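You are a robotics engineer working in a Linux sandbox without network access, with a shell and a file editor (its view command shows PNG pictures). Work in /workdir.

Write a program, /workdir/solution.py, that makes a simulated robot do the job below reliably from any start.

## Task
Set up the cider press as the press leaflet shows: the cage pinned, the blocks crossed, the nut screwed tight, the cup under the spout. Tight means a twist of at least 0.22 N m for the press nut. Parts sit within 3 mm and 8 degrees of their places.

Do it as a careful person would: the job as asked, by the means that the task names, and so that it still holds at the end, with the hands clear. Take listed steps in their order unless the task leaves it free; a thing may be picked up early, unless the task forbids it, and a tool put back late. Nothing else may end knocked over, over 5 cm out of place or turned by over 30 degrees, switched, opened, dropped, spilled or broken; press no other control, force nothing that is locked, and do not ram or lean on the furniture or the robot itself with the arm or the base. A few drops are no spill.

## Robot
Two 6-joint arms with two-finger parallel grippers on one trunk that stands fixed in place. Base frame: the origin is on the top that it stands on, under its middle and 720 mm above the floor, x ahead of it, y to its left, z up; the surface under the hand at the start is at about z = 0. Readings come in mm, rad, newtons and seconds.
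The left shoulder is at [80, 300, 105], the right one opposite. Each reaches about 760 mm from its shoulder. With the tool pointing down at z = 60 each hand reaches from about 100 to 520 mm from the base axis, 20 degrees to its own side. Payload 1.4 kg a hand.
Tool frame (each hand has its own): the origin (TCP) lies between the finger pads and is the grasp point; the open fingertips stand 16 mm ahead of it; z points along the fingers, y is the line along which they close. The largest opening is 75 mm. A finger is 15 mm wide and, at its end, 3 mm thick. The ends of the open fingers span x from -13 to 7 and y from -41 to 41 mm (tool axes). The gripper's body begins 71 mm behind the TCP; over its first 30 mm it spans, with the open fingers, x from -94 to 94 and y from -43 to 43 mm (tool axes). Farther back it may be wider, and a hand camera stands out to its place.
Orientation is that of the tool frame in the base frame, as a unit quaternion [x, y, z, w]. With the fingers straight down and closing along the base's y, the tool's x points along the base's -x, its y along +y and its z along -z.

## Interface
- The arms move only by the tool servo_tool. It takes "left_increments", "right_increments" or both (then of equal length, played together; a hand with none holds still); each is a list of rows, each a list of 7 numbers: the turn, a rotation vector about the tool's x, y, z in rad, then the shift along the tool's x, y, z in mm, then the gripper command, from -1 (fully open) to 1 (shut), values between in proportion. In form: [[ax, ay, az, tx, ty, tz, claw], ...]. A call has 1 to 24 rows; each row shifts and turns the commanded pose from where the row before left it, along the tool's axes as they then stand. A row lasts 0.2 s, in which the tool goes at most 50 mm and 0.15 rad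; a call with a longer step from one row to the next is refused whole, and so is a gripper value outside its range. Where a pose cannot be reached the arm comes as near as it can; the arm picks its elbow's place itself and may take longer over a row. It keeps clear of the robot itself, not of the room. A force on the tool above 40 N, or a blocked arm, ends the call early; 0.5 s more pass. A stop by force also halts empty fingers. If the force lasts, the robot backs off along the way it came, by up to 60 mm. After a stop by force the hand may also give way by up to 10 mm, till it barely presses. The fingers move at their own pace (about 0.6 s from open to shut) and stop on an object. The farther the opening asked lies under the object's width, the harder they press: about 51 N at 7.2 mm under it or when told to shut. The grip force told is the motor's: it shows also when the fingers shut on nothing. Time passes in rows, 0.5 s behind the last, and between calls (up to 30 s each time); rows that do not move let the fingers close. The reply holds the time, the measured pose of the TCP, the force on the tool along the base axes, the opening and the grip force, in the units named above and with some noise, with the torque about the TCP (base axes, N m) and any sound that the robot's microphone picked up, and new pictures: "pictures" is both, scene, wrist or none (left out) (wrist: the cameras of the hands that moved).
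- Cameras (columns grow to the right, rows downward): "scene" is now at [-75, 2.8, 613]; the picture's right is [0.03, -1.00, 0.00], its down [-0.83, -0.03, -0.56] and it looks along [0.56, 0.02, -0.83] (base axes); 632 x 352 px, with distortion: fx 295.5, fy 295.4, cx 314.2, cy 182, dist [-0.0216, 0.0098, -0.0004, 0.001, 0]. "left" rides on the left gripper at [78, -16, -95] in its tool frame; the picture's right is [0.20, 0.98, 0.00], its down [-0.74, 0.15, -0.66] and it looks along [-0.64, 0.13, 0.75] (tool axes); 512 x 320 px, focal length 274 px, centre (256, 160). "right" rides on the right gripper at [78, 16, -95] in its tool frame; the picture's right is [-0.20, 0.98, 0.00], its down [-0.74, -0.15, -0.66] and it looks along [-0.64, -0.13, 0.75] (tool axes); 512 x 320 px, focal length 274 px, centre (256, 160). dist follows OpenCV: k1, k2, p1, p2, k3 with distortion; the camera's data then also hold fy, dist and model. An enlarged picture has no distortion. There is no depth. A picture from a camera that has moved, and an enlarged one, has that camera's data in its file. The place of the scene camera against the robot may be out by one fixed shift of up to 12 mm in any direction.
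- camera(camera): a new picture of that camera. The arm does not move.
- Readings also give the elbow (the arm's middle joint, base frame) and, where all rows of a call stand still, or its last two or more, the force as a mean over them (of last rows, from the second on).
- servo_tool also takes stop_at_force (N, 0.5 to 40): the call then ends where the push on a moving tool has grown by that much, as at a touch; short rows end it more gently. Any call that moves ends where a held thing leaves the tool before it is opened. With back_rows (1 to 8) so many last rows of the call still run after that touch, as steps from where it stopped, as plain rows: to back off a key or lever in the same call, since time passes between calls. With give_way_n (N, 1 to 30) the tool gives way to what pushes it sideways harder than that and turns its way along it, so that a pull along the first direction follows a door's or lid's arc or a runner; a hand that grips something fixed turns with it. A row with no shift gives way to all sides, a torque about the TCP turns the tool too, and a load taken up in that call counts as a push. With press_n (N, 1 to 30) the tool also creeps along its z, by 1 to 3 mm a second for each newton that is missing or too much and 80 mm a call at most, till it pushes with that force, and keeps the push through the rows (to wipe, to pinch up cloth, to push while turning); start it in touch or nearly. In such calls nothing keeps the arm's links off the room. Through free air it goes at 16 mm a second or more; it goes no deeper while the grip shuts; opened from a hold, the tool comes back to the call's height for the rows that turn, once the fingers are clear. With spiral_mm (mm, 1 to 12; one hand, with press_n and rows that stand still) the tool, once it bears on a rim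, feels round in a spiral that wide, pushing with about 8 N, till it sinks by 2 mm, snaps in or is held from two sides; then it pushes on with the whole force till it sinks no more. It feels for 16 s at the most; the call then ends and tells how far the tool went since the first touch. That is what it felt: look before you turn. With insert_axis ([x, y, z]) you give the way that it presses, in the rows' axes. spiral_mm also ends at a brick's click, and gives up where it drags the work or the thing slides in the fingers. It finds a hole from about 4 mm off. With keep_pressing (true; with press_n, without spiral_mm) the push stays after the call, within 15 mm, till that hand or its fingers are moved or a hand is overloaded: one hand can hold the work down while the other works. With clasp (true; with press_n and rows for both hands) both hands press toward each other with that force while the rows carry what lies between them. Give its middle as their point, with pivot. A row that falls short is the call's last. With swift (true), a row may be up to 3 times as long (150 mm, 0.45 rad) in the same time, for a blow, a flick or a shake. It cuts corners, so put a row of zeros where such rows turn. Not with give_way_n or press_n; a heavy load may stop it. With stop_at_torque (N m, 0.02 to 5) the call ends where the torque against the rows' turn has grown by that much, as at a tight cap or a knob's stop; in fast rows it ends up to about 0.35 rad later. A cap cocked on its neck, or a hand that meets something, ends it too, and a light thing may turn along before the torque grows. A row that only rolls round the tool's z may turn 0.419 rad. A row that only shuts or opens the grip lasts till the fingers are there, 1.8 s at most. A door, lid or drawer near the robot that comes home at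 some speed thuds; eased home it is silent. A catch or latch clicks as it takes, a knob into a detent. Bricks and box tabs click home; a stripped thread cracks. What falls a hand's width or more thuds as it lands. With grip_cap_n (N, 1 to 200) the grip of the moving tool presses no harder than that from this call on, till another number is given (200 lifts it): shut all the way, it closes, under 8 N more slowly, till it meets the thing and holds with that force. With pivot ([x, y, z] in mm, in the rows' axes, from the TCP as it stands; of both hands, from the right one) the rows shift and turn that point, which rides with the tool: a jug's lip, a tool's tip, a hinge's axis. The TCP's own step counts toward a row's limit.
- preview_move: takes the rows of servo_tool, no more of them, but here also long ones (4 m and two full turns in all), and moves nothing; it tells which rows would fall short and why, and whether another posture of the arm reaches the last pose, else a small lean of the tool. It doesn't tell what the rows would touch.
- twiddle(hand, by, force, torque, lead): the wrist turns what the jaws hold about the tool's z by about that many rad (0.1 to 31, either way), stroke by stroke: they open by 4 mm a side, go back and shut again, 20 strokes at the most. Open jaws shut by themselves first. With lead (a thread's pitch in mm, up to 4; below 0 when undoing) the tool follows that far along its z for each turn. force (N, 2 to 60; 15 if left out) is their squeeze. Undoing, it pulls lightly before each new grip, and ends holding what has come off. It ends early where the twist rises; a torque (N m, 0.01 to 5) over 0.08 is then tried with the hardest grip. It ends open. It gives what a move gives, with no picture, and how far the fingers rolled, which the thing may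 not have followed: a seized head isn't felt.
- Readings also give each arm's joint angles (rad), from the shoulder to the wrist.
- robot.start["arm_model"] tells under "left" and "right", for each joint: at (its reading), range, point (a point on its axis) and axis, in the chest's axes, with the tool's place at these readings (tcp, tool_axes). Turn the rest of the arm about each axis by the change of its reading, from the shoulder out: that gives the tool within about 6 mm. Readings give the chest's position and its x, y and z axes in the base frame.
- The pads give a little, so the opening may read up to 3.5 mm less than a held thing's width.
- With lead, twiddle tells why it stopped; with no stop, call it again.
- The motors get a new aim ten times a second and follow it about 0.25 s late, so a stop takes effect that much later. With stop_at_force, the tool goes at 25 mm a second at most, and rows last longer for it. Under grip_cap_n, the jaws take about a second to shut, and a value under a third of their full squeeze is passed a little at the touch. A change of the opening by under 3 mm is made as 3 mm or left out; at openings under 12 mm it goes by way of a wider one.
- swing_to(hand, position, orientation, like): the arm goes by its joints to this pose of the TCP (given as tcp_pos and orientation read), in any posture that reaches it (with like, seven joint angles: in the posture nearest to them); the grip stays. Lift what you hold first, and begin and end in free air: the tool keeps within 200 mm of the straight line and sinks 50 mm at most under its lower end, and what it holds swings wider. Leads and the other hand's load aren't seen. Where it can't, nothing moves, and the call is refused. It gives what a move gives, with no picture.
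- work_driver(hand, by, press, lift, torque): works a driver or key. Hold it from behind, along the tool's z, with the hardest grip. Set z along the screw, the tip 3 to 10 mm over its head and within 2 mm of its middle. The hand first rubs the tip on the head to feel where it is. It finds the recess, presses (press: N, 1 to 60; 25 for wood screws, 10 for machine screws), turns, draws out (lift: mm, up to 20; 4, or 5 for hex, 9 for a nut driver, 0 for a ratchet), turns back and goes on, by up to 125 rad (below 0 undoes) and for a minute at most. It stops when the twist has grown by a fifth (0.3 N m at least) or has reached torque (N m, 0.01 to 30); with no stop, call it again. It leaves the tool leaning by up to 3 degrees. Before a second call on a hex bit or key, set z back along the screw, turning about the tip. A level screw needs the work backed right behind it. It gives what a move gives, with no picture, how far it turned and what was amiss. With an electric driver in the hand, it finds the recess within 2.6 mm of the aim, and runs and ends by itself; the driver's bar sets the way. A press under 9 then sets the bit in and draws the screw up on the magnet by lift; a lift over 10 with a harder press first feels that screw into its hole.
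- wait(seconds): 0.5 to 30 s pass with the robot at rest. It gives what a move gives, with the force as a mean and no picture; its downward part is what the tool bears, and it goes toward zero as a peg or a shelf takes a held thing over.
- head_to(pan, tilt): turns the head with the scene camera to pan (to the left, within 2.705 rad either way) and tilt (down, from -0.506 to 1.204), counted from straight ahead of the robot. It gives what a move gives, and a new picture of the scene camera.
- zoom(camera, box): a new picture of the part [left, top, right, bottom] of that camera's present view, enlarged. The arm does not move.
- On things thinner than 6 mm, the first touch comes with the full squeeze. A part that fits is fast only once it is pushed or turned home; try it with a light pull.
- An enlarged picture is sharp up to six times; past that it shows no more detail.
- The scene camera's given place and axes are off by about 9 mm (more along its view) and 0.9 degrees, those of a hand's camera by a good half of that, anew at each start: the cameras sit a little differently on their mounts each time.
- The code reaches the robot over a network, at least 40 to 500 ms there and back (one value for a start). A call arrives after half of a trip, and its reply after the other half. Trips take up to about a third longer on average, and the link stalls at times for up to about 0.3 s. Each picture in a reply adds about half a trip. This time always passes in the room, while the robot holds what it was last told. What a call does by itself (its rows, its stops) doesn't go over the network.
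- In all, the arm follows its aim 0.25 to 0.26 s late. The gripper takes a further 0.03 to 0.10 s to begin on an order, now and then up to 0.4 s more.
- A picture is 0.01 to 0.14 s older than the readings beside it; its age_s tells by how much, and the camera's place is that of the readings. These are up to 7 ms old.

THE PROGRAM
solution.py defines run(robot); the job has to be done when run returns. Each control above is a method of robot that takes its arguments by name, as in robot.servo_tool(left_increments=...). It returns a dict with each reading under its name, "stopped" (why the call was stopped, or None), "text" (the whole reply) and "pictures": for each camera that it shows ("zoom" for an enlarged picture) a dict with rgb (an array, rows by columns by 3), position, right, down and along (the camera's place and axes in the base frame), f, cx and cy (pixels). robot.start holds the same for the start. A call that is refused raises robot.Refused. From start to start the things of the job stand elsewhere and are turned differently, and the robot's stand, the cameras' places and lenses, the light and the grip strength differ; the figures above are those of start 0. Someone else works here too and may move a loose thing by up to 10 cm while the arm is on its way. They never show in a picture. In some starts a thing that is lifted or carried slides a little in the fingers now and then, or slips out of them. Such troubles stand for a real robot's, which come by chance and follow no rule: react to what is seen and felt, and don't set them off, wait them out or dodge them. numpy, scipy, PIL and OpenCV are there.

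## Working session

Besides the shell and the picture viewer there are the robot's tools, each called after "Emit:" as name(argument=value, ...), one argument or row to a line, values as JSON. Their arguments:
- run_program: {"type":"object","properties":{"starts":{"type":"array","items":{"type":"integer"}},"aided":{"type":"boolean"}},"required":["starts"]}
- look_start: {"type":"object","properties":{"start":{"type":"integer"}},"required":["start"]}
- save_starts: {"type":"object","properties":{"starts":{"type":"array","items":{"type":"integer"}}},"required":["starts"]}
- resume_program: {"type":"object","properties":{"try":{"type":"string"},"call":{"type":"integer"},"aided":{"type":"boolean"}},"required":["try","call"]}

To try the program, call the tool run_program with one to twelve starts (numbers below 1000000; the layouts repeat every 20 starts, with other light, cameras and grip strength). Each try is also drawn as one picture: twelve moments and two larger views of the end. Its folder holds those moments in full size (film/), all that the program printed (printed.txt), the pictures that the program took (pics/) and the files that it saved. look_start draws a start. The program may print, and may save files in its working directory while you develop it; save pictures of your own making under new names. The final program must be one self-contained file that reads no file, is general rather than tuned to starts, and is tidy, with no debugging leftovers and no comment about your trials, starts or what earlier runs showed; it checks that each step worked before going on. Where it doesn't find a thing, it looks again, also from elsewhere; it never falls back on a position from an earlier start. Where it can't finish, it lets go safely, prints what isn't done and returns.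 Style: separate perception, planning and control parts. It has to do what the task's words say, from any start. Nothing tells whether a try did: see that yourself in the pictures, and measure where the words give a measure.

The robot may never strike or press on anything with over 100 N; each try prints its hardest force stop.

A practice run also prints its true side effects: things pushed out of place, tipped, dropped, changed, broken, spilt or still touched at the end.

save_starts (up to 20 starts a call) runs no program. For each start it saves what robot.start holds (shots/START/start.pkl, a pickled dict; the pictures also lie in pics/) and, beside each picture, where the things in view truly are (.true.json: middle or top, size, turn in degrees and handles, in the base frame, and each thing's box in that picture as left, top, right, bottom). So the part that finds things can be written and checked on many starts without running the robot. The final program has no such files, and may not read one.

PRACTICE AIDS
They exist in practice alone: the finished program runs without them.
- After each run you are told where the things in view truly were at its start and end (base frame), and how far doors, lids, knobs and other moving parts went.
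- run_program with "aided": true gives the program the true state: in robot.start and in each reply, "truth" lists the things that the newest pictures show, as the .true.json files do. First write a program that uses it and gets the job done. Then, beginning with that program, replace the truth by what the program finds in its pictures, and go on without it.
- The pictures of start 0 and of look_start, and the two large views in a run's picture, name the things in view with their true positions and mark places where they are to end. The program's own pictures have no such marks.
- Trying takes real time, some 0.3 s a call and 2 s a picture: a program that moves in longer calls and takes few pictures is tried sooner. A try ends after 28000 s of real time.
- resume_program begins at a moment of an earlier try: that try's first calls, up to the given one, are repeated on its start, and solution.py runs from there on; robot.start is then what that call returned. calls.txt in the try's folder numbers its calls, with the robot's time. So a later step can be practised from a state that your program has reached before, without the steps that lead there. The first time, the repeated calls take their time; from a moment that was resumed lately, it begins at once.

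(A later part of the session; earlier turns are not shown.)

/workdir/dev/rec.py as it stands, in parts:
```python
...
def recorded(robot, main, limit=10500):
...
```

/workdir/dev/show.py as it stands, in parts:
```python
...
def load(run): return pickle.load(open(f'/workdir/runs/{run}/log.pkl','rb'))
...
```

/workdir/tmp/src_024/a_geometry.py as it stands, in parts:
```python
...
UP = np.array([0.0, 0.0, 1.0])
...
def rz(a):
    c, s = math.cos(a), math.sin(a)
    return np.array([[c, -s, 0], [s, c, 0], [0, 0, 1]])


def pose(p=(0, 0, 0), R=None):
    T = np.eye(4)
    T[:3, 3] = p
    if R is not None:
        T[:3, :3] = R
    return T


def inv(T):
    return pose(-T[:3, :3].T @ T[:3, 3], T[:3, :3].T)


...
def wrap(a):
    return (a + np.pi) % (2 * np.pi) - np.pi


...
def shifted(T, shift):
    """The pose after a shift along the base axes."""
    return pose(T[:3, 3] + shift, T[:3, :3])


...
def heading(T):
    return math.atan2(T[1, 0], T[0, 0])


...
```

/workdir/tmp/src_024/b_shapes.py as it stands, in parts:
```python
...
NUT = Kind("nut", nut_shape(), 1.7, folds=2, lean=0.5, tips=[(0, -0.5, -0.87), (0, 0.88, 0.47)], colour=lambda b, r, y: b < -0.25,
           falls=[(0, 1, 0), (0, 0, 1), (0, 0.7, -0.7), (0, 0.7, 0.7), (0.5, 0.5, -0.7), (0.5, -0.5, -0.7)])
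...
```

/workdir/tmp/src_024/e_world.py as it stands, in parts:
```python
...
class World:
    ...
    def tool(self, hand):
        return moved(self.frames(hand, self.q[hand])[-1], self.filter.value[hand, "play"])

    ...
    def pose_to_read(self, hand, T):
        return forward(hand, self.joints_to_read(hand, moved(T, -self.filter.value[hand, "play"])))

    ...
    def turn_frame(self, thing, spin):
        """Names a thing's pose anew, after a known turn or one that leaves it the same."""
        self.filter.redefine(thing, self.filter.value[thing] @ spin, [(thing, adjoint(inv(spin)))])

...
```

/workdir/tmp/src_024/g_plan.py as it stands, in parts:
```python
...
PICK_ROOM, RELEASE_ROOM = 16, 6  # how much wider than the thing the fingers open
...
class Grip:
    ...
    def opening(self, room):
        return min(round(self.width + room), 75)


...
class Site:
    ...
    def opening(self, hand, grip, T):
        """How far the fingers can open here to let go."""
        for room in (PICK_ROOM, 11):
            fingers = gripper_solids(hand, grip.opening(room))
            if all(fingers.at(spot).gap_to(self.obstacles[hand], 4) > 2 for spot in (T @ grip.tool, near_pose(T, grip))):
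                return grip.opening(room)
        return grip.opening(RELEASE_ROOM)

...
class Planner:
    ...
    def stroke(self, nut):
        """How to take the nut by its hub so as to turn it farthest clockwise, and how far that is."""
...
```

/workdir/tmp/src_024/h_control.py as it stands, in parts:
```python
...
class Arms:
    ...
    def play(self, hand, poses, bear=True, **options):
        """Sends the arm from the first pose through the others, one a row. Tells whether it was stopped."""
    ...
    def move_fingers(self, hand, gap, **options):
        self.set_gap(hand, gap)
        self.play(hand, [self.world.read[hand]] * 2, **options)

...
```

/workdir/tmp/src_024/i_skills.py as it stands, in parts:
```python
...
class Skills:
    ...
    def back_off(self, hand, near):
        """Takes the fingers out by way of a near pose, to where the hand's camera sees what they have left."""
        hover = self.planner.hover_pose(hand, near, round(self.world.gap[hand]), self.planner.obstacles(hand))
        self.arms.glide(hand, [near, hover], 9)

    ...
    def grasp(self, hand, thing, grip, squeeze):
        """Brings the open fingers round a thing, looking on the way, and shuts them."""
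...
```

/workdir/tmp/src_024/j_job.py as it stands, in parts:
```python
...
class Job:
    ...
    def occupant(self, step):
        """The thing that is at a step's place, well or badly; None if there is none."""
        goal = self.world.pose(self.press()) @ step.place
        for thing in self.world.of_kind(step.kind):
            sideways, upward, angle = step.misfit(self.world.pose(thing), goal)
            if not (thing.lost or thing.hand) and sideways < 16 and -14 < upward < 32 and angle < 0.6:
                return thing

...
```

```bash
cd /workdir; cat src/h_control.py; sed -n 1,36p src/j_job.py; grep -n "HUB\b\|def nut\|THREAD_START\|NUT_SEAT" src/b_shapes.py src/g_plan.py | head -20; cat build.py
```

```text
# ======================================================================================
# Control: moving the arms and the fingers
# ======================================================================================

FAST, CARRY, TURNING, STEADY, SLOW, CREEP = 44.0, 32.0, 26.0, 12.0, 5.0, 1.8  # mm a row; 330 mm count as one rad
MOST_ROWS = 24
TOUCH, CUP_SQUEEZE, FULL_SQUEEZE = 18.0, 18.0, 200.0  # N
MOST_STRAIN = 13.0  # mm; friction alone holds the tool back by less
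PAD_CORNERS = PAD + np.array([[20, 0, 0], [-20, 0, 0], [0, 25, 0], [0, -25, 0]])


def row_time(A, B, pace):
    twist = twist_between(A, B)
    return max(norm(twist[:3]), 330 * norm(twist[3:])) / pace


def paced(start, legs):
    """Poses a row apart, through legs (pose, pace), starting and ending gently. Also gives the legs left over."""
    poses, times = [start], [0.0]
    while legs and times[-1] < MOST_ROWS - 6:
        T, pace = legs[0]
        time, left = row_time(poses[-1], T, pace), MOST_ROWS - 4 - times[-1]
        poses.append(T if time <= left else moved(poses[-1], twist_between(poses[-1], T) * left / time))
        times.append(times[-1] + min(time, left) + 1e-9)
        legs = legs[1:] if time <= left else legs
    ramp = min(2.5, times[-1] / 2)
    middles = np.arange(math.ceil(times[-1] + ramp + 0.2)) + 0.5
    speeds = np.minimum(np.minimum(middles, middles[::-1]), max(ramp, 0.5))
    at = np.interp(np.cumsum(speeds) / speeds.sum() * times[-1], times, np.arange(len(times))).clip(max=len(times) - 1 - 1e-9)
    return [moved(poses[int(a)], twist_between(poses[int(a)], poses[int(a) + 1]) * (a % 1)) for a in at], legs


class Arms:
    def __init__(self, robot, world):
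        self.robot, self.world, self.readings = robot, world, robot.start
        self.claw = {hand: -1.0 for hand in SIDE}
        self.load = {hand: None for hand in SIDE}
        self.width = {hand: 0.0 for hand in SIDE}
        self.borne = {hand: (0.0, PAD) for hand in SIDE}  # the weight that the command allows for, and where it hangs
        self.aim = dict(world.read)  # where the tool would be if nothing had held it back since it went through free air
        self.short = False  # the last call ended at a row that the arm could not reach

    def play(self, hand, poses, bear=True, **options):
        """Sends the arm from the first pose through the others, one a row. Tells whether it was stopped."""
        thing, first = self.load[hand], braced(hand, poses[0], *self.borne[hand])
        middle = apply(self.world.filter.value[thing], thing.shape.centre) if thing else PAD
        self.borne[hand] = (thing.kind.weight if thing and bear else 0.0, middle)
        self.aim[hand] = self.aim[hand] @ inv(poses[0]) @ poses[-1]
        poses = [first] + [braced(hand, T, *self.borne[hand]) for T in poses[1:]]
        twists = [twist_between(A, B) for A, B in zip(poses, poses[1:])]
        rows = [[*map(float, twist[3:]), *map(float, twist[:3]), self.claw[hand]] for twist in twists]
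        try:
            self.readings = self.robot.servo_tool(**{hand + "_increments": rows}, **options)
        except self.robot.Refused as refusal:
            raise Trouble(f"a move was refused ({refusal})")
        self.world.take(self.readings)
        width, stopped, self.short = self.width[hand], self.readings["stopped"] or "", "out of reach" in self.readings["text"]
        if stopped or self.short:
            self.aim[hand] = self.world.read[hand]
        if thing and ("left the tool" in stopped or self.world.gap[hand] < max(width - 7, width / 2)):
            self.unload(hand)
            thing.fallen = True
            raise Trouble(f"the {thing.kind.name} slipped out of the fingers")
        return bool(stopped)

    def follow(self, hand, legs, **options):
        """Moves the tool through legs (pose as the arm reads it, pace). Tells whether it was stopped."""
        poses = [self.world.read[hand]]
        while legs:
            start = poses[-1]
            poses, legs = paced(start, legs)
            if self.play(hand, [start] + poses, **options):
                return True
            if self.short:
                break
        return False

    def travel(self, hand, route):
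        top, world = CARRY if self.load[hand] else FAST, self.world
        legs = [(forward(hand, world.joints_to_read(hand, forward(hand, q)).clip(JOINT_LOW + 0.04, JOINT_HIGH - 0.04)),
                 np.clip(top * room, STEADY, top)) for q, room in route]
        stopped = self.follow(hand, legs)
        self.aim[hand] = world.read[hand]
        if stopped or (legs and norm((world.read[hand] - legs[-1][0])[:3, 3]) > 30):
            raise Trouble("the arm was stopped on its way")

    def strain(self, hand):
        """How far the tool is held back, sideways or downward."""
        return norm(np.minimum((self.aim[hand] - self.world.read[hand])[:3, 3], [np.inf, np.inf, 0]))

    def relax(self, hand):
        """Takes back what the arm presses against something."""
        if self.strain(hand) > MOST_STRAIN / 2:
            self.play(hand, [self.aim[hand]] + paced(self.aim[hand], [(self.world.read[hand], STEADY)])[0])
            self.aim[hand] = self.world.read[hand]

    def glide(self, hand, poses, pace=STEADY, **options):
        """Moves the tool straight through true poses. Tells whether it was stopped."""
        return self.follow(hand, [(self.world.pose_to_read(hand, T), pace) for T in poses], **options)

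    def offsets(self, hand, T):
        """How the corners of the load, or else of the pads, are shifted from where this tool pose has them."""
        thing = self.load[hand]
        points = apply(self.world.filter.value[thing], thing.shape.hull) if thing else PAD_CORNERS
        return apply(self.world.tool(hand), points) - apply(T, points)

    def miss(self, hand, T, height=0.5):
        """The usual size of those shifts; height counts by the given share."""
        return math.sqrt(((self.offsets(hand, T) * [1, 1, height]) ** 2).sum(1).mean())

    def above(self, hand, T):
        return self.offsets(hand, T)[:, 2].mean()

    def settle(self, hand, T, within, most=9.0):
        """The joints are soft, so what is left of a move is made up for; in all by `most`, in case something is in
        the way. Tells whether the tool has about got there."""
        for n in range(4):
            tool = self.world.tool(hand)
            better = moved(tool, twist_between(tool, T) * (0.75 if n else 1.0))
            most -= math.sqrt((self.offsets(hand, better).clip([-np.inf, -np.inf, 0]) ** 2).sum(1).mean())
            if self.miss(hand, T) <= within + 0.15 * n or most < 0 or self.strain(hand) > MOST_STRAIN:
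                break
            self.glide(hand, [better], SLOW)
        return self.miss(hand, T) < within + 2

    def set_gap(self, hand, gap):
        self.claw[hand] = float(np.clip(1 - gap / 37.5, -1, 1))

    def move_fingers(self, hand, gap, **options):
        self.set_gap(hand, gap)
        self.play(hand, [self.world.read[hand]] * 2, **options)

    def shut(self, hand, grip, squeeze):
        """Shuts the fingers. Tells whether they stop as far apart as the grip has it."""
        self.move_fingers(hand, 0, grip_cap_n=squeeze)
        return -5 < self.world.gap[hand] - grip.width < 3.5

    def take_load(self, hand, thing, grip):
        self.world.attach(thing, hand, grip.tool)
        self.load[hand], self.width[hand] = thing, grip.width

    def grip(self, hand):
        """How the hand holds its load now."""
        return Grip(inv(self.world.filter.value[self.load[hand]]), self.width[hand])

    def unload(self, hand):
        self.world.detach(self.load[hand])
        self.load[hand] = None

    def hand_over(self, hand):
        """Lets the ground take over the load's weight."""
        if self.borne[hand][0]:
            self.play(hand, [self.world.read[hand]] * 3, bear=False)

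    def release(self, hand, gap):
        self.hand_over(hand)
        self.unload(hand)
        self.move_fingers(hand, gap)


# ======================================================================================
# The job
# ======================================================================================

MOST_TRIES, MOST_TROUBLES, MOST_NUT_MOVES = 9, 22, 24


class Job:
    def __init__(self, robot):
        self.world = World(robot.start)
        self.watcher, self.planner, self.arms = Watcher(robot, self.world), Planner(self.world), Arms(robot, self.world)
        self.skills = Skills(self.world, self.watcher, self.planner, self.arms)
        self.steps, self.tight, self.visited = leaflet_steps(), False, []

    # ---- finding things

    def begin(self):
        """Finds the things with the head; then each hand's camera looks at them, which ties the arms to the head."""
        world, watcher = self.world, self.watcher
        for hand in SIDE:
            watcher.calibrate(Picture(self.arms.readings["pictures"][hand], hand))
        self.skills.unfold()
        watcher.aim_head()
        watcher.survey()
        for hand in SIDE:
            own = [world.centre(t) for t in world.of_kind(*PARTS) if (world.centre(t)[1] > 0) == (hand == "left")]
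            views = [(np.median(own, axis=0), 370)] if own else []
            for point, distance in views + [(world.centre(press), 330) for press in world.of_kind(PRESS)]:
                picture = self.skills.look_from(hand, point, distance)
                if picture:
                    watcher.calibrate(picture)
                    watcher.observe(picture, most=10)
        self.look_round(PRESS, *PARTS)

src/b_shapes.py:280:def nut_shape():
src/g_plan.py:13:HUB, STIR_RADIUS, FINGERTIP = 31, 32.0, np.array([1.3, 0.0, TIP])
src/g_plan.py:68:        return ([((0, 0, 15), yaw, HUB, yaw ** 2) for yaw in (0, 0.25, -0.25, 0.5)]
src/g_plan.py:483:            for cost, index in pick.reach(hand, grip) if grip.width == HUB else ():
src/g_plan.py:566:PIN_FOOT, LID_FOOT, LID_TOP, PLATE_TOP, NUT_SEAT = 84.4, 108.4, 119.55, 175.55, 185.7
src/g_plan.py:567:THREAD_START, PITCH = 196.0, 1.75
src/g_plan.py:614:            Step("the press nut", NUT, (0, 0, THREAD_START + 0.7), 0, [(0, 0, 30), (0, 0, 15.5), (0, 0, 6)]),
"""build.py [addon.py ...]: joins src/*.py (and, for practice, add-ons) into solution.py"""
import glob, sys
text = "".join(open(f).read() for f in sorted(glob.glob("/workdir/src/*.py")))
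for f in sys.argv[1:]:
    text += "\n\n" + open(f).read()
compile(text, "solution.py", "exec")
open("/workdir/solution.py", "w").write(text)
print(len(text.splitlines()), "lines")
```

```bash
cd /workdir; cat > dev/probe.py <<'EOF'
# ---- practice add-on: after the job, measure the nut's twist against its true turn
def probe(job):
    world, arms, skills = job.world, job.arms, job.skills
    nut = job.occupant(next(s for s in job.steps if s.kind is NUT))
    hand, grip, spin, angle = job.planner.stroke(nut)
    world.turn_frame(nut, spin)
    skills.grasp(hand, nut, grip, 200.0)
    axis, first, rows = pose(world.pose(nut)[:3, 3]), world.tool(hand), []
    def state(tag):
        r = arms.readings
        t = {x['name']: x for x in r.get('truth', [])}
        turned = -np.degrees(wrap(heading(world.tool(hand) @ inv(first)) + 1.0) - 1.0)
        rows.append((tag, round(turned, 1), r[hand + '_wrist_torque'][2], t.get('press nut', {}).get('yaw'), r[hand + '_grip_force'], r[hand + '_finger_gap'], r['stopped'], [l for l in r['text'].splitlines() if 'crack' in l or 'sound' in l]))
        return turned, r[hand + '_wrist_torque'][2]
    def step(deg):
        T = world.tool(hand)
        arms.play(hand, [world.read[hand], world.pose_to_read(hand, axis @ pose(R=rz(-np.radians(deg))) @ inv(axis) @ T)])
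    state('0')
    top = min(np.degrees(angle), 85)
    for tag, way in (('A', 1), ('B', -1), ('C', 1)):
        for n in range(70):
            step(1.5 * way)
            turned, Mz = state(tag)
            if (way > 0 and (turned > top or Mz > 0.85)) or (way < 0 and turned < -5):
                break
    pickle.dump((hand, grip.tool, rows), open('probe.pkl', 'wb'))
    arms.move_fingers(hand, grip.opening(PICK_ROOM))
    skills.back_off(hand, shifted(world.tool(hand), 28 * UP))
def run(robot):
    def main(job):
        job.run()
        if 'truth' in robot.start and job.tight:
            probe(job)
    recorded(robot, main)
EOF
python3 build.py dev/rec.py dev/probe.py; sed -n 275,300p src/b_shapes.py; sed -n 60,72p src/g_plan.py; sed -n 1,60p dev/fake.py | head -80
```

```text
3208 lines
    s.lathe([(0, 0.4, 0), (17.44, 0.4, 0.6), (17.44, 9.7, 1), (7.3, 9.7, 1), (7.3, 0, 0)], steps=24)
    s.cylinder(17.6, 0, 10)
    return s.finish()


def nut_shape():
    """The wings lie along the x axis."""
    s = Shape()
    s.lathe([(0, 0.4, 0), (15.44, 0.4, 0.6), (15.44, 25.1, 1), (6, 25.1, 0.7), (6, 0, 0)], steps=24, look=DARK)
    s.cylinder(15.6, 0, 25.5)
    for a in (0, np.pi):
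        s.box(15, 40, -4.8, 4.8, 11.25, 22.3, at=pose(R=rz(a)), weights=(1, 1, 1), look=DARK, bevel=0.3, skip=(3,))
    return s.finish()


def cup_shape():
    s = Shape()
    s.lathe([(0, 0.2, 0), (22.8, 0.2, 0.2), (26.1, 4.6, 0.4), (27.9, 38, 0.7), (25.1, 38, 1), (25, 3.3, 0.6), (0, 3.3, 0)],
            steps=24, outline=0.6)
    s.cylinder(24, 0, 3)
    for a in np.arange(10) * np.pi / 5:
        s.solid([[r * math.cos(a + b), r * math.sin(a + b), z] for b in (-0.315, 0.315)
                 for r, z in ((25.9, 3), (26.6, 3), (26, 38), (28.2, 38))], slack=0.5)
    return s.finish()


                for a in np.radians(np.arange(10, 180, 20)) for side in (np.pi / 2, -np.pi / 2) for depth in (8, 11)]
    if kind is LID:
        return [((0, KNOB_Y, 21.5), heading(T), 15, 0) for T in turns(48)]
    if kind is BLOCK:
        return [((x, 0, z), 0, 22, (x / 45) ** 2 + z / 30) for x in range(-36, 37, 6) for z in (13, 16.5)]
    if kind is PLATE:
        return [((x, 0, 6.5), 0, 48, (x / 30) ** 2) for x in (0, 10, -10, 20, -20, 30, -30, 38, -38)]
    if kind is NUT:
        return ([((0, 0, 15), yaw, HUB, yaw ** 2) for yaw in (0, 0.25, -0.25, 0.5)]
                + [((x, 0, 16), 0, 9.6, 1.0) for x in (31, -31)])
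    height, width = {PIN: (62, 17), WASHER: (5.5, 35), CUP: (27, 56)}[kind]
    return [((0, 0, height), 0, width, 0)]

"""fake.py starts..: runs the job on a kinematic stand-in, where the estimate is the truth"""
import sys; sys.path.insert(0,'/workdir/dev')
from common import *
load_src('z', globals())
np.set_printoptions(precision=2, suppress=True, linewidth=170)
BY={k.name:k for k in KINDS}
class Refused(Exception): pass
class Fake:
    Refused=Refused
    def __init__(s,sid):
        s.start=pickle.load(open(f'/workdir/shots/{sid}/start.pkl','rb')); s.T={h:read_pose(s.start,h) for h in SIDE}; s.gap={h:75. for h in SIDE}; s.clock=0; s.width=0; s.calls=0; s.pics=0; s.torque=lambda:0
    def servo_tool(s,left_increments=None,right_increments=None,**kw):
        for h,rows in (('left',left_increments),('right',right_increments)):
            if not rows: continue
            assert 1<=len(rows)<=24,len(rows)
            for r in rows:
                assert norm(r[:3])<=0.15 and norm(r[3:6])<=50,r
                s.T[h]=moved(s.T[h],np.array(r[3:6]+r[:3])); q=inverse(h,s.T[h]); assert joint_room(q)>-0.01,(h,q)
                s.gap[h]=max(37.5*(1-r[6]),s.width if r[6]==1 else 0)
            s.clock+=0.2*len(rows)
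        s.clock+=0.65; s.calls+=1; out={'stopped':'the torque grew' if 'stop_at_torque' in kw and s.torque() else None,'clock':s.clock,'text':''}
        for h in SIDE:
            T=s.T[h]
            for _ in range(4): T=T@inv(braced(h,T,*s.J.arms.borne[h]))@s.T[h]
            out.update({h+'_tcp_pos':T[:3,3],h+'_orientation':Rotation.from_matrix(T[:3,:3]).as_quat(),h+'_finger_gap':s.gap[h],h+'_joint angles':np.insert(inverse(h,T),2,0),h+'_wrist_torque':[0,0,s.torque()],h+'_ft_force':[0,0,0]})
        return out
def seat(W,t):
    pts=apply(W.pose(t),t.shape.skin); W.filter.value[t]=shifted(W.pose(t),-UP*(pts[:,2]-W.ground(pts).clip(max=17 if t.kind is PLATE else 10)).min())
def setup(sid,log=None):
    R=Fake(sid); J=R.J=Job(R); W=J.world; V=J.watcher; log=[] if log is None else log
    for n,T in pickle.load(open(f'/workdir/tmp/L{sid}.pkl','rb')): W.add(BY[n],T)
    for t in W.things:
        if t.kind in PARTS: seat(W,t)
    V.unseen=V.unseen[:0]; W.table=pose((W.pose(J.press())[:3,3]+[27,86,0])*[1,1,0])
    def pic(*a): R.pics+=1; R.clock+=0.5; return True
    def observe(p,focus=(),most=0): W.filter.cov*=0.3; return list(focus)
    V.survey=V.search_fall=V.aim_head=V.hand_picture=V.scene_picture=V.table_picture=V.find_turn=pic; V.calibrate=lambda p:0; V.observe=observe
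    g=J.arms.shut
    def shut(hand,grip,sq): R.width=grip.width; return g(hand,grip,sq)
    J.arms.shut=shut; u=J.arms.set_gap
    def set_gap(hand,gap):
        if gap: R.width=0
        u(hand,gap)
    J.arms.set_gap=set_gap; tk=J.skills.take
    def take(p):
        if p.spot is not None or p.cost>2.5: log.append('%s:%s%.1f%s'%(p.thing.kind.name[:4],p.hand[0],p.cost,'' if p.spot is None else ' via'))
        tk(p)
    J.skills.take=take; st=J.planner.stroke; si=J.planner.stir
    def stroke(n): r=st(n); log.append('%s%.0f'%(r[0][0],np.degrees(r[3]))); return r
    def stir(n): r=si(n); log.append('stir %s%.2f'%(r[0][0],math.acos(-r[1][2,2]))); return r
    J.planner.stroke,J.planner.stir=stroke,stir; vw=J.planner.view
    def view(h,p,d=330.): q=vw(h,p,d); log.append('v'+h[0]+'-'*(q is None)); return q
    J.planner.view=view
    R.torque=lambda: 0.8*any(t.turns and W.pose(t)[2,3]<W.pose(J.press())[2,3]+NUT_SEAT for t in W.things)
    return R,J
if __name__=='__main__':
    MOST_TROUBLES=3
    for sid in map(int,sys.argv[1:]):
        log=[]; R,J=setup(sid,log); t=time.process_time(); J.run(); print(sid,'clock %.0f calls %d pics %d cpu %.0f'%(R.clock,R.calls,R.pics,time.process_time()-t),' '.join(log),flush=True)
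```

Emit:
run_program(
  starts=[105,113,120,115,139,103],
  aided=true,
)

```text
start 105: the program ran to its end; ended at 1506 s after 975 calls; force stops 0; side effects: none; picture: runs/025_start105/film.png
truly, at the start (base frame, mm): low-eyed cage half middle [327.0, 444.0, 50.0], turned 124.0 degrees; high-eyed cage half middle [372.0, 255.0, 53.0], turned -92.0 degrees; locking pin middle [254.0, 162.0, 45.0], turned -92.0 degrees; half-moon lid middle [208.0, -451.0, 24.0], turned 178.0 degrees; locking pin middle [309.0, 160.0, 45.0], turned -92.0 degrees; half-moon lid middle [392.0, -462.0, 26.0], turned -90.0 degrees; pressing block middle [405.0, -582.0, 11.0], turned -173.0 degrees; pressing block middle [237.0, -302.0, 21.0], turned 173.0 degrees; pressing block middle [345.0, -321.0, 21.0], turned -90.0 degrees; pressing block middle [397.0, -321.0, 21.0], turned -90.0 degrees; thrust plate middle [466.0, -321.0, 23.0], turned 0.0 degrees; thrust washer middle [179.0, 271.0, 5.0], turned 107.0 degrees; tasting cup middle [554.0, 108.0, 19.0], turned 111.0 degrees; press nut middle [491.0, -164.0, 13.0], turned -74.0 degrees; cage board middle [352.0, 269.0, 22.0], turned -92.0 degrees; block board middle [356.0, -406.0, 9.0], turned -90.0 degrees
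truly, at the end (base frame, mm): low-eyed cage half middle [292.0, -122.0, 93.0], turned -90.0 degrees; high-eyed cage half middle [293.0, -189.0, 93.0], turned -90.0 degrees; locking pin middle [379.0, -155.0, 120.0], turned -138.0 degrees; half-moon lid middle [324.0, -155.0, 123.0], turned -90.0 degrees; locking pin middle [206.0, -156.0, 120.0], turned -137.0 degrees; half-moon lid middle [259.0, -156.0, 123.0], turned 90.0 degrees; pressing block middle [291.0, -186.0, 131.0], turned -180.0 degrees; pressing block middle [291.0, -124.0, 131.0], turned -180.0 degrees; pressing block middle [323.0, -154.0, 153.0], turned -87.0 degrees; pressing block middle [259.0, -157.0, 153.0], turned 92.0 degrees; thrust plate middle [292.0, -156.0, 170.0], turned 93.0 degrees; thrust washer middle [292.0, -156.0, 181.0], turned 3.0 degrees; tasting cup middle [152.0, -154.0, 19.0], turned 114.0 degrees; press nut middle [292.0, -155.0, 199.0], turned -16.0 degrees; cider press middle [280.0, -155.0, 104.0], turned -90.0 degrees; block board middle [356.0, -406.0, 9.0], turned -90.0 degrees
Trouble: the lid slipped out of the fingers.
Trouble: the washer slipped out of the fingers.
The press is set up.

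start 113: the program ran to its end; ended at 1146 s after 882 calls; force stops 0; side effects: none; picture: runs/025_start113/film.png
truly, at the start (base frame, mm): low-eyed cage half middle [371.0, 456.0, 48.0], turned -60.0 degrees; high-eyed cage half middle [340.0, 253.0, 53.0], turned -94.0 degrees; locking pin middle [219.0, 164.0, 45.0], turned -94.0 degrees; half-moon lid middle [220.0, -453.0, 26.0], turned -143.0 degrees; locking pin middle [274.0, 160.0, 45.0], turned -94.0 degrees; half-moon lid middle [373.0, -471.0, 26.0], turned -90.0 degrees; pressing block middle [222.0, -330.0, 21.0], turned -90.0 degrees; pressing block middle [274.0, -330.0, 21.0], turned -90.0 degrees; pressing block middle [326.0, -330.0, 21.0], turned -90.0 degrees; pressing block middle [378.0, -330.0, 21.0], turned -90.0 degrees; thrust plate middle [527.0, -152.0, 6.0], turned 48.0 degrees; thrust washer middle [443.0, 126.0, 13.0], turned -167.0 degrees; tasting cup middle [521.0, 212.0, 19.0], turned -151.0 degrees; press nut middle [451.0, -466.0, 23.0], turned -90.0 degrees; cage board middle [321.0, 268.0, 22.0], turned -94.0 degrees; block board middle [336.0, -415.0, 9.0], turned -90.0 degrees
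truly, at the end (base frame, mm): low-eyed cage half middle [292.0, -122.0, 93.0], turned -90.0 degrees; high-eyed cage half middle [293.0, -188.0, 93.0], turned -90.0 degrees; locking pin middle [379.0, -154.0, 120.0], turned -155.0 degrees; half-moon lid middle [324.0, -155.0, 123.0], turned -90.0 degrees; locking pin middle [206.0, -155.0, 120.0], turned -125.0 degrees; half-moon lid middle [260.0, -155.0, 123.0], turned 90.0 degrees; pressing block middle [291.0, -124.0, 131.0], turned 180.0 degrees; pressing block middle [324.0, -154.0, 153.0], turned -90.0 degrees; pressing block middle [261.0, -155.0, 153.0], turned -90.0 degrees; pressing block middle [291.0, -187.0, 131.0], turned 1.0 degrees; thrust plate middle [293.0, -155.0, 170.0], turned 90.0 degrees; thrust washer middle [292.0, -156.0, 181.0], turned 118.0 degrees; tasting cup middle [151.0, -154.0, 19.0], turned -154.0 degrees; press nut middle [292.0, -155.0, 199.0], turned -16.0 degrees; cider press middle [280.0, -155.0, 104.0], turned -90.0 degrees; block board middle [336.0, -415.0, 9.0], turned -90.0 degrees
The press is set up.

start 120: the program ran to its end; ended at 1034 s after 782 calls; force stops 0; side effects: none; picture: runs/025_start120/film.png
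truly, at the start (base frame, mm): low-eyed cage half middle [358.0, 504.0, 49.0], turned -34.0 degrees; high-eyed cage half middle [301.0, 314.0, 53.0], turned -89.0 degrees; locking pin middle [188.0, 216.0, 45.0], turned -89.0 degrees; half-moon lid middle [153.0, -481.0, 26.0], turned 26.0 degrees; locking pin middle [243.0, 217.0, 45.0], turned -89.0 degrees; half-moon lid middle [327.0, -427.0, 26.0], turned -88.0 degrees; pressing block middle [409.0, -103.0, 11.0], turned 102.0 degrees; pressing block middle [223.0, -289.0, 21.0], turned -88.0 degrees; pressing block middle [275.0, -288.0, 21.0], turned -88.0 degrees; pressing block middle [327.0, -286.0, 21.0], turned -88.0 degrees; thrust plate middle [396.0, -284.0, 23.0], turned 2.0 degrees; thrust washer middle [133.0, 113.0, 5.0], turned 117.0 degrees; tasting cup middle [504.0, 74.0, 19.0], turned -32.0 degrees; press nut middle [482.0, -119.0, 13.0], turned -110.0 degrees; cage board middle [281.0, 328.0, 22.0], turned -89.0 degrees; press leaflet middle [545.0, -390.0, 133.0], turned -90.0 degrees
truly, at the end (base frame, mm): low-eyed cage half middle [242.0, -72.0, 93.0], turned -91.0 degrees; high-eyed cage half middle [241.0, -138.0, 93.0], turned -91.0 degrees; locking pin middle [328.0, -106.0, 120.0], turned -150.0 degrees; half-moon lid middle [273.0, -104.0, 124.0], turned -90.0 degrees; locking pin middle [155.0, -103.0, 120.0], turned -165.0 degrees; half-moon lid middle [209.0, -105.0, 123.0], turned 90.0 degrees; pressing block middle [210.0, -105.0, 153.0], turned 90.0 degrees; pressing block middle [242.0, -73.0, 131.0], turned 179.0 degrees; pressing block middle [242.0, -136.0, 131.0], turned 179.0 degrees; pressing block middle [273.0, -104.0, 153.0], turned -90.0 degrees; thrust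 plate middle [243.0, -105.0, 170.0], turned -90.0 degrees; thrust washer middle [243.0, -104.0, 181.0], turned 44.0 degrees; tasting cup middle [102.0, -105.0, 19.0], turned -149.0 degrees; press nut middle [242.0, -105.0, 199.0], turned 166.0 degrees; cider press middle [230.0, -105.0, 104.0], turned -90.0 degrees; press leaflet middle [545.0, -390.0, 133.0], turned -90.0 degrees
Trouble: the block slipped out of the fingers.
The press is set up.

start 115: the program ran to its end; ended at 1256 s after 1076 calls; force stops 0; side effects: none; picture: runs/025_start115/film.png
truly, at the start (base frame, mm): low-eyed cage half middle [410.0, 426.0, 48.0], turned -90.0 degrees; high-eyed cage half middle [335.0, 262.0, 53.0], turned -97.0 degrees; locking pin middle [209.0, 181.0, 45.0], turned -97.0 degrees; locking pin middle [264.0, 174.0, 45.0], turned -97.0 degrees; half-moon lid middle [384.0, -480.0, 26.0], turned -88.0 degrees; pressing block middle [451.0, -172.0, 11.0], turned -3.0 degrees; pressing block middle [170.0, -455.0, 16.0], turned 28.0 degrees; pressing block middle [333.0, -340.0, 21.0], turned -88.0 degrees; pressing block middle [385.0, -338.0, 21.0], turned -88.0 degrees; thrust plate middle [543.0, -165.0, 6.0], turned -167.0 degrees; thrust washer middle [203.0, 332.0, 15.0], turned 59.0 degrees; tasting cup middle [458.0, 116.0, 19.0], turned -126.0 degrees; press nut middle [462.0, -471.0, 23.0], turned -88.0 degrees; cage board middle [317.0, 278.0, 22.0], turned -97.0 degrees; block board middle [346.0, -425.0, 9.0], turned -88.0 degrees; cider press middle [280.0, -155.0, 104.0], turned -90.0 degrees
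truly, at the end (base frame, mm): low-eyed cage half middle [292.0, -121.0, 93.0], turned -90.0 degrees; high-eyed cage half middle [292.0, -188.0, 93.0], turned -90.0 degrees; locking pin middle [378.0, -155.0, 120.0], turned -156.0 degrees; half-moon lid middle [325.0, -155.0, 123.0], turned -91.0 degrees; locking pin middle [206.0, -155.0, 120.0], turned -125.0 degrees; half-moon lid middle [260.0, -154.0, 123.0], turned 90.0 degrees; pressing block middle [293.0, -123.0, 131.0], turned 0.0 degrees; pressing block middle [324.0, -155.0, 153.0], turned -91.0 degrees; pressing block middle [260.0, -153.0, 153.0], turned 90.0 degrees; pressing block middle [291.0, -189.0, 131.0], turned -1.0 degrees; thrust plate middle [293.0, -155.0, 170.0], turned -91.0 degrees; thrust washer middle [292.0, -156.0, 181.0], turned 59.0 degrees; tasting cup middle [152.0, -155.0, 19.0], turned 23.0 degrees; press nut middle [292.0, -155.0, 199.0], turned -16.0 degrees; cider press middle [280.0, -155.0, 104.0], turned -90.0 degrees; block board middle [346.0, -425.0, 9.0], turned -88.0 degrees
Trouble: the block cannot be put down as it is held.
Trouble: the cup slipped out of the fingers.
The press is set up.

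start 139: the program ran to its end; ended at 765 s after 551 calls; force stops 0; side effects: press washer is still touched; picture: runs/025_start139/film.png
truly, at the start (base frame, mm): low-eyed cage half middle [441.0, 432.0, 49.0], turned -5.0 degrees; high-eyed cage half middle [336.0, 256.0, 53.0], turned -92.0 degrees; locking pin middle [217.0, 163.0, 45.0], turned -92.0 degrees; half-moon lid middle [262.0, -489.0, 26.0], turned -99.0 degrees; locking pin middle [272.0, 161.0, 45.0], turned -92.0 degrees; half-moon lid middle [356.0, -504.0, 26.0], turned -99.0 degrees; pressing block middle [168.0, -435.0, 17.0], turned 102.0 degrees; pressing block middle [220.0, -335.0, 21.0], turned -165.0 degrees; pressing block middle [332.0, -357.0, 21.0], turned -99.0 degrees; pressing block middle [383.0, -365.0, 21.0], turned -99.0 degrees; thrust plate middle [538.0, -144.0, 6.0], turned -73.0 degrees; thrust washer middle [287.0, 393.0, 15.0], turned 79.0 degrees; tasting cup middle [512.0, 199.0, 19.0], turned -163.0 degrees; press nut middle [434.0, -511.0, 23.0], turned -99.0 degrees; cage board middle [317.0, 270.0, 22.0], turned -92.0 degrees; cider press middle [280.0, -155.0, 104.0], turned -90.0 degrees
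truly, at the end (base frame, mm): low-eyed cage half middle [293.0, -122.0, 93.0], turned -90.0 degrees; high-eyed cage half middle [293.0, -189.0, 93.0], turned -90.0 degrees; locking pin middle [379.0, -156.0, 120.0], turned -152.0 degrees; half-moon lid middle [259.0, -156.0, 123.0], turned 90.0 degrees; locking pin middle [206.0, -155.0, 120.0], turned -123.0 degrees; half-moon lid middle [325.0, -155.0, 123.0], turned -90.0 degrees; pressing block middle [260.0, -155.0, 153.0], turned 91.0 degrees; pressing block middle [324.0, -155.0, 153.0], turned 90.0 degrees; pressing block middle [290.0, -188.0, 131.0], turned 0.0 degrees; pressing block middle [292.0, -122.0, 131.0], turned 0.0 degrees; thrust plate middle [293.0, -155.0, 170.0], turned -90.0 degrees; thrust washer middle [139.0, 140.0, 692.0], turned 28.0 degrees; tasting cup middle [512.0, 199.0, 19.0], turned -163.0 degrees; press nut middle [434.0, -511.0, 23.0], turned -99.0 degrees; cider press middle [280.0, -155.0, 104.0], turned -90.0 degrees; press leaflet middle [595.0, -440.0, 133.0], turned -90.0 degrees
Trouble: the washer has slid in the fingers.
Trouble: there is no spot for the washer.
Trouble: there is no spot for the washer.
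Trouble: there is no spot for the washer.
Trouble: there is no spot for the washer.
Trouble: there is no spot for the washer.
Trouble: there is no spot for the washer.
Trouble: there is no spot for the washer.
Trouble: there is no spot for the washer.
Trouble: there is no spot for the washer.
Trouble: there is no spot for the washer.
Trouble: there is no spot for the washer.
Trouble: the arm was stopped on its way.
Trouble: there is no spot for the washer.
Trouble: there is no spot for the washer.
world.joints(hand), height), 0.2) for height in (20, 40)])
    ~~~~~~~~~~~^^^^^^^^^^^^^^^^^^^^^^^^^^^^^^^^^^^^^^^^^^^^^^^^^^^^^^^^^^^^^^^^^^^^^^^^^^^^^^^^
  File "solution.py", line 2370, in travel
    legs = [(forward(hand, world.joints_to_read(hand, forward(hand, q)).clip(JOINT_LOW + 0.04, JOINT_HIGH - 0.04)),
                                                      ~~~~~~~^^^^^^^^^
  File "solution.py", line 144, in forward
    return link_frames(hand, q)[-1]
           ~~~~~~~~~~~^^^^^^^^^
  File "solution.py", line 129, in link_frames
    frames = [pose([60, 300 * s, 105], rz(-s * q[0]))]
                                               ~^^^
TypeError: 'NoneType' object is not subscriptable

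start 103: the program ran to its end; ended at 1539 s after 872 calls; force stops 0; side effects: none; picture: runs/025_start103/film.png
truly, at the start (base frame, mm): low-eyed cage half middle [275.0, 393.0, 53.0], turned -69.0 degrees; high-eyed cage half middle [365.0, 257.0, 53.0], turned -90.0 degrees; locking pin middle [250.0, 160.0, 45.0], turned -90.0 degrees; half-moon lid middle [283.0, -475.0, 26.0], turned -90.0 degrees; locking pin middle [305.0, 160.0, 45.0], turned -90.0 degrees; half-moon lid middle [378.0, -476.0, 26.0], turned -90.0 degrees; pressing block middle [227.0, -334.0, 21.0], turned -90.0 degrees; pressing block middle [441.0, -415.0, 21.0], turned -83.0 degrees; pressing block middle [331.0, -335.0, 21.0], turned -90.0 degrees; pressing block middle [383.0, -335.0, 21.0], turned -90.0 degrees; thrust plate middle [462.0, -167.0, 6.0], turned -90.0 degrees; thrust washer middle [259.0, -6.0, 5.0], turned -48.0 degrees; tasting cup middle [513.0, 109.0, 19.0], turned 5.0 degrees; press nut middle [170.0, -445.0, 13.0], turned -126.0 degrees; cage board middle [345.0, 270.0, 22.0], turned -90.0 degrees; block board middle [342.0, -420.0, 9.0], turned -90.0 degrees
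truly, at the end (base frame, mm): low-eyed cage half middle [292.0, -122.0, 93.0], turned -90.0 degrees; high-eyed cage half middle [292.0, -188.0, 93.0], turned -90.0 degrees; locking pin middle [378.0, -155.0, 120.0], turned -134.0 degrees; half-moon lid middle [261.0, -155.0, 123.0], turned 90.0 degrees; locking pin middle [206.0, -155.0, 120.0], turned -121.0 degrees; half-moon lid middle [325.0, -156.0, 123.0], turned -90.0 degrees; pressing block middle [260.0, -155.0, 153.0], turned 91.0 degrees; pressing block middle [291.0, -124.0, 131.0], turned 0.0 degrees; pressing block middle [324.0, -155.0, 153.0], turned -90.0 degrees; pressing block middle [293.0, -188.0, 131.0], turned 0.0 degrees; thrust plate middle [293.0, -155.0, 170.0], turned -89.0 degrees; thrust washer middle [293.0, -154.0, 181.0], turned -19.0 degrees; tasting cup middle [151.0, -155.0, 19.0], turned 9.0 degrees; press nut middle [292.0, -155.0, 199.0], turned -18.0 degrees; cider press middle [280.0, -155.0, 104.0], turned -90.0 degrees; block board middle [342.0, -420.0, 9.0], turned -90.0 degrees
The press is set up.
```

```bash
cd /workdir; cat > dev/probeshow.py <<'EOF'
import pickle,glob,numpy as np
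for f in sorted(glob.glob('/workdir/runs/025_*/probe.pkl')):
    hand,tool,rows=pickle.load(open(f,'rb')); print(f.split('/')[-2],hand,'grip',rows[0][4],'gap',rows[0][5],'yaw0',rows[0][3], 'Mz0', rows[0][2], [r[6:] for r in rows if r[6] or r[7]][:2])
    for tag in 'ABC':
        R=[r for r in rows if r[0]==tag]; k=max(1,len(R)//14)
        print(' ',tag,' '.join('%.0f/%.0f/%.2f'%(r[1],(rows[0][3]-r[3]+90)%180-90,r[2]) for r in R[::k]+R[-1:]))
EOF
python3 dev/probeshow.py
```

```text
025_start103 right grip 55.9 gap 31.4 yaw0 -4.0 Mz0 -0.05 []
  A 0/0/0.14 1/0/0.16 2/0/0.50 2/1/0.44 4/1/0.49 5/2/0.44 6/2/0.73 8/3/0.58 9/3/0.54 12/4/0.35 14/4/0.17 16/4/0.11 17/4/0.22 18/4/0.36 19/5/0.54 20/6/0.66 21/7/0.77 23/8/0.74 24/9/0.74 25/11/0.68 27/12/0.81 28/13/0.75 30/14/0.78 30/15/0.83 32/16/0.83 34/16/1.11 34/16/1.11
  B 34/16/0.33 34/16/0.05 31/16/-0.20 30/15/-0.40 27/14/-0.52 25/13/-0.49 22/11/-0.61 18/8/-0.54 15/5/-0.43 12/2/-0.47 9/-1/-0.46 6/-5/-0.40 3/-8/-0.36 -0/-11/-0.30 -4/-14/-0.35 -6/-17/-0.20 -6/-17/-0.20
  C -6/-17/0.01 -5/-16/0.26 -2/-13/0.25 1/-11/0.32 3/-9/0.37 6/-6/0.54 9/-4/0.67 12/-2/0.50 14/1/0.54 17/3/0.61 20/6/0.75 22/8/0.67 25/10/0.66 28/12/0.79 31/14/1.21 31/14/1.21
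025_start105 right grip 52.7 gap 31.4 yaw0 -3.0 Mz0 -0.08 []
  A 0/0/0.16 2/1/0.56 5/2/0.46 7/3/0.78 12/3/0.23 15/3/0.13 17/4/0.35 19/5/0.51 22/7/0.44 24/9/0.52 27/11/0.59 31/12/0.79 34/13/0.51 37/14/0.47 40/14/0.45 44/15/0.36 44/15/0.36
  B 44/15/-0.02 43/14/-0.34 40/14/-0.36 37/13/-0.55 34/13/-0.31 31/12/-0.33 28/12/-0.19 26/12/-0.40 23/11/-0.43 21/9/-0.49 18/8/-0.50 14/5/-0.45 12/2/-0.47 9/-1/-0.37 5/-5/-0.31 2/-8/-0.32 -1/-11/-0.42 -4/-15/-0.23 -6/-16/-0.22
  C -6/-16/0.01 -4/-16/0.21 -2/-14/0.31 2/-12/0.34 5/-8/0.35 7/-6/0.45 10/-4/0.41 12/-1/0.42 15/1/0.65 19/4/0.44 21/6/0.47 24/9/0.56 27/10/0.53 30/10/0.34 33/11/0.43 37/12/0.35 39/12/0.39 42/13/0.35 44/13/0.49
025_start113 right grip 57.0 gap 31.5 yaw0 -3.0 Mz0 -0.06 []
  A 1/0/0.14 1/1/0.41 2/1/0.52 4/1/0.41 6/1/0.23 7/1/0.12 9/1/0.14 11/1/-0.04 12/1/0.07 13/1/0.22 14/2/0.20 15/2/0.46 16/3/0.50 17/4/0.51 19/6/0.56 21/7/0.58 22/8/0.81 23/9/0.60 25/10/0.90 25/10/0.90
  B 25/10/0.21 25/10/0.06 24/10/-0.25 23/9/-0.41 22/9/-0.35 21/8/-0.63 19/6/-0.40 17/5/-0.28 16/3/-0.32 14/1/-0.29 13/0/-0.25 11/-1/-0.27 10/-3/-0.27 8/-5/-0.23 7/-6/-0.23 5/-8/-0.38 3/-9/-0.18 2/-11/-0.21 0/-12/-0.16 -1/-14/-0.19 -3/-15/-0.16 -4/-17/-0.15 -6/-19/-0.13 -6/-19/-0.13
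  C -6/-18/0.03 -5/-18/0.21 -3/-16/0.19 -2/-15/0.26 -0/-13/0.20 1/-12/0.25 2/-11/0.29 4/-10/0.31 6/-8/0.30 6/-7/0.27 8/-5/0.37 9/-4/0.42 11/-3/0.44 12/-1/0.39 14/0/0.43 15/1/0.50 17/3/0.49 18/4/0.46 19/5/0.59 21/7/0.58 22/7/0.65 24/9/0.61 25/10/0.71 26/11/0.63 28/13/1.08 28/13/1.08
025_start115 right grip 51.6 gap 31.6 yaw0 -5.0 Mz0 -0.07 []
  A 0/0/0.14 2/0/0.42 5/1/0.44 7/1/0.62 12/2/0.23 15/2/0.26 17/3/0.68 20/5/0.50 23/7/0.59 26/9/0.66 29/10/0.44 32/11/0.50 35/11/0.42 38/12/0.53 40/12/0.35 44/12/0.35 44/12/0.35
  B 44/12/-0.02 42/12/-0.49 40/11/-0.25 37/11/-0.18 34/10/-0.23 31/10/-0.24 28/10/-0.23 25/10/-0.24 22/9/-0.33 20/8/-0.42 17/7/-0.44 14/6/-0.55 12/4/-0.46 8/1/-0.46 5/-2/-0.36 2/-5/-0.43 -1/-8/-0.30 -4/-12/-0.29 -6/-13/-0.26
  C -6/-14/0.09 -4/-13/0.13 -1/-13/0.23 1/-12/0.26 4/-9/0.18 7/-7/0.33 10/-4/0.53 13/-1/0.48 16/1/0.38 18/4/0.54 21/6/0.64 24/7/0.54 27/8/0.56 30/9/0.58 34/10/0.52 38/11/0.52 41/11/0.40 43/11/0.21
025_start120 left grip 50.7 gap 30.7 yaw0 178.0 Mz0 0.04 []
  A 0/0/0.70 2/1/0.78 3/2/0.60 4/3/0.60 6/4/0.63 7/5/0.57 8/7/0.66 10/8/0.73 11/8/0.64 12/9/0.67 13/9/0.67 16/9/0.65 17/10/0.57 19/10/0.77 20/10/0.59 21/10/0.62 23/10/0.56 24/11/0.51 25/11/0.59 27/12/0.76 28/13/0.87 28/13/0.87
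  B 28/13/0.43 28/13/0.23 28/13/-0.09 27/13/-0.31 26/12/-0.50 25/12/-0.53 24/12/-0.54 22/11/-0.55 20/11/-0.30 18/11/-0.24 16/11/-0.19 14/11/-0.22 13/11/-0.21 12/11/-0.32 11/11/-0.51 10/10/-0.57 8/9/-0.58 7/8/-0.46 5/8/-0.40 4/6/-0.87 2/5/-0.85 1/3/-0.50 -0/2/-0.44 -3/0/-0.35 -4/-2/-0.35 -6/-4/-0.24 -6/-4/-0.24
  C -6/-4/0.06 -5/-4/0.05 -4/-3/0.20 -3/-3/0.33 -2/-2/0.46 -1/-1/0.39 1/0/0.46 2/1/0.49 4/2/0.39 5/2/0.48 6/4/0.48 7/5/0.46 9/5/0.48 10/6/0.70 12/6/0.56 14/6/0.56 15/7/0.57 17/7/0.49 18/7/0.47 20/7/0.47 22/8/0.23 23/8/0.57 24/9/0.69 25/9/0.81 26/10/0.78 28/11/0.80 29/12/0.89 29/12/0.89
```

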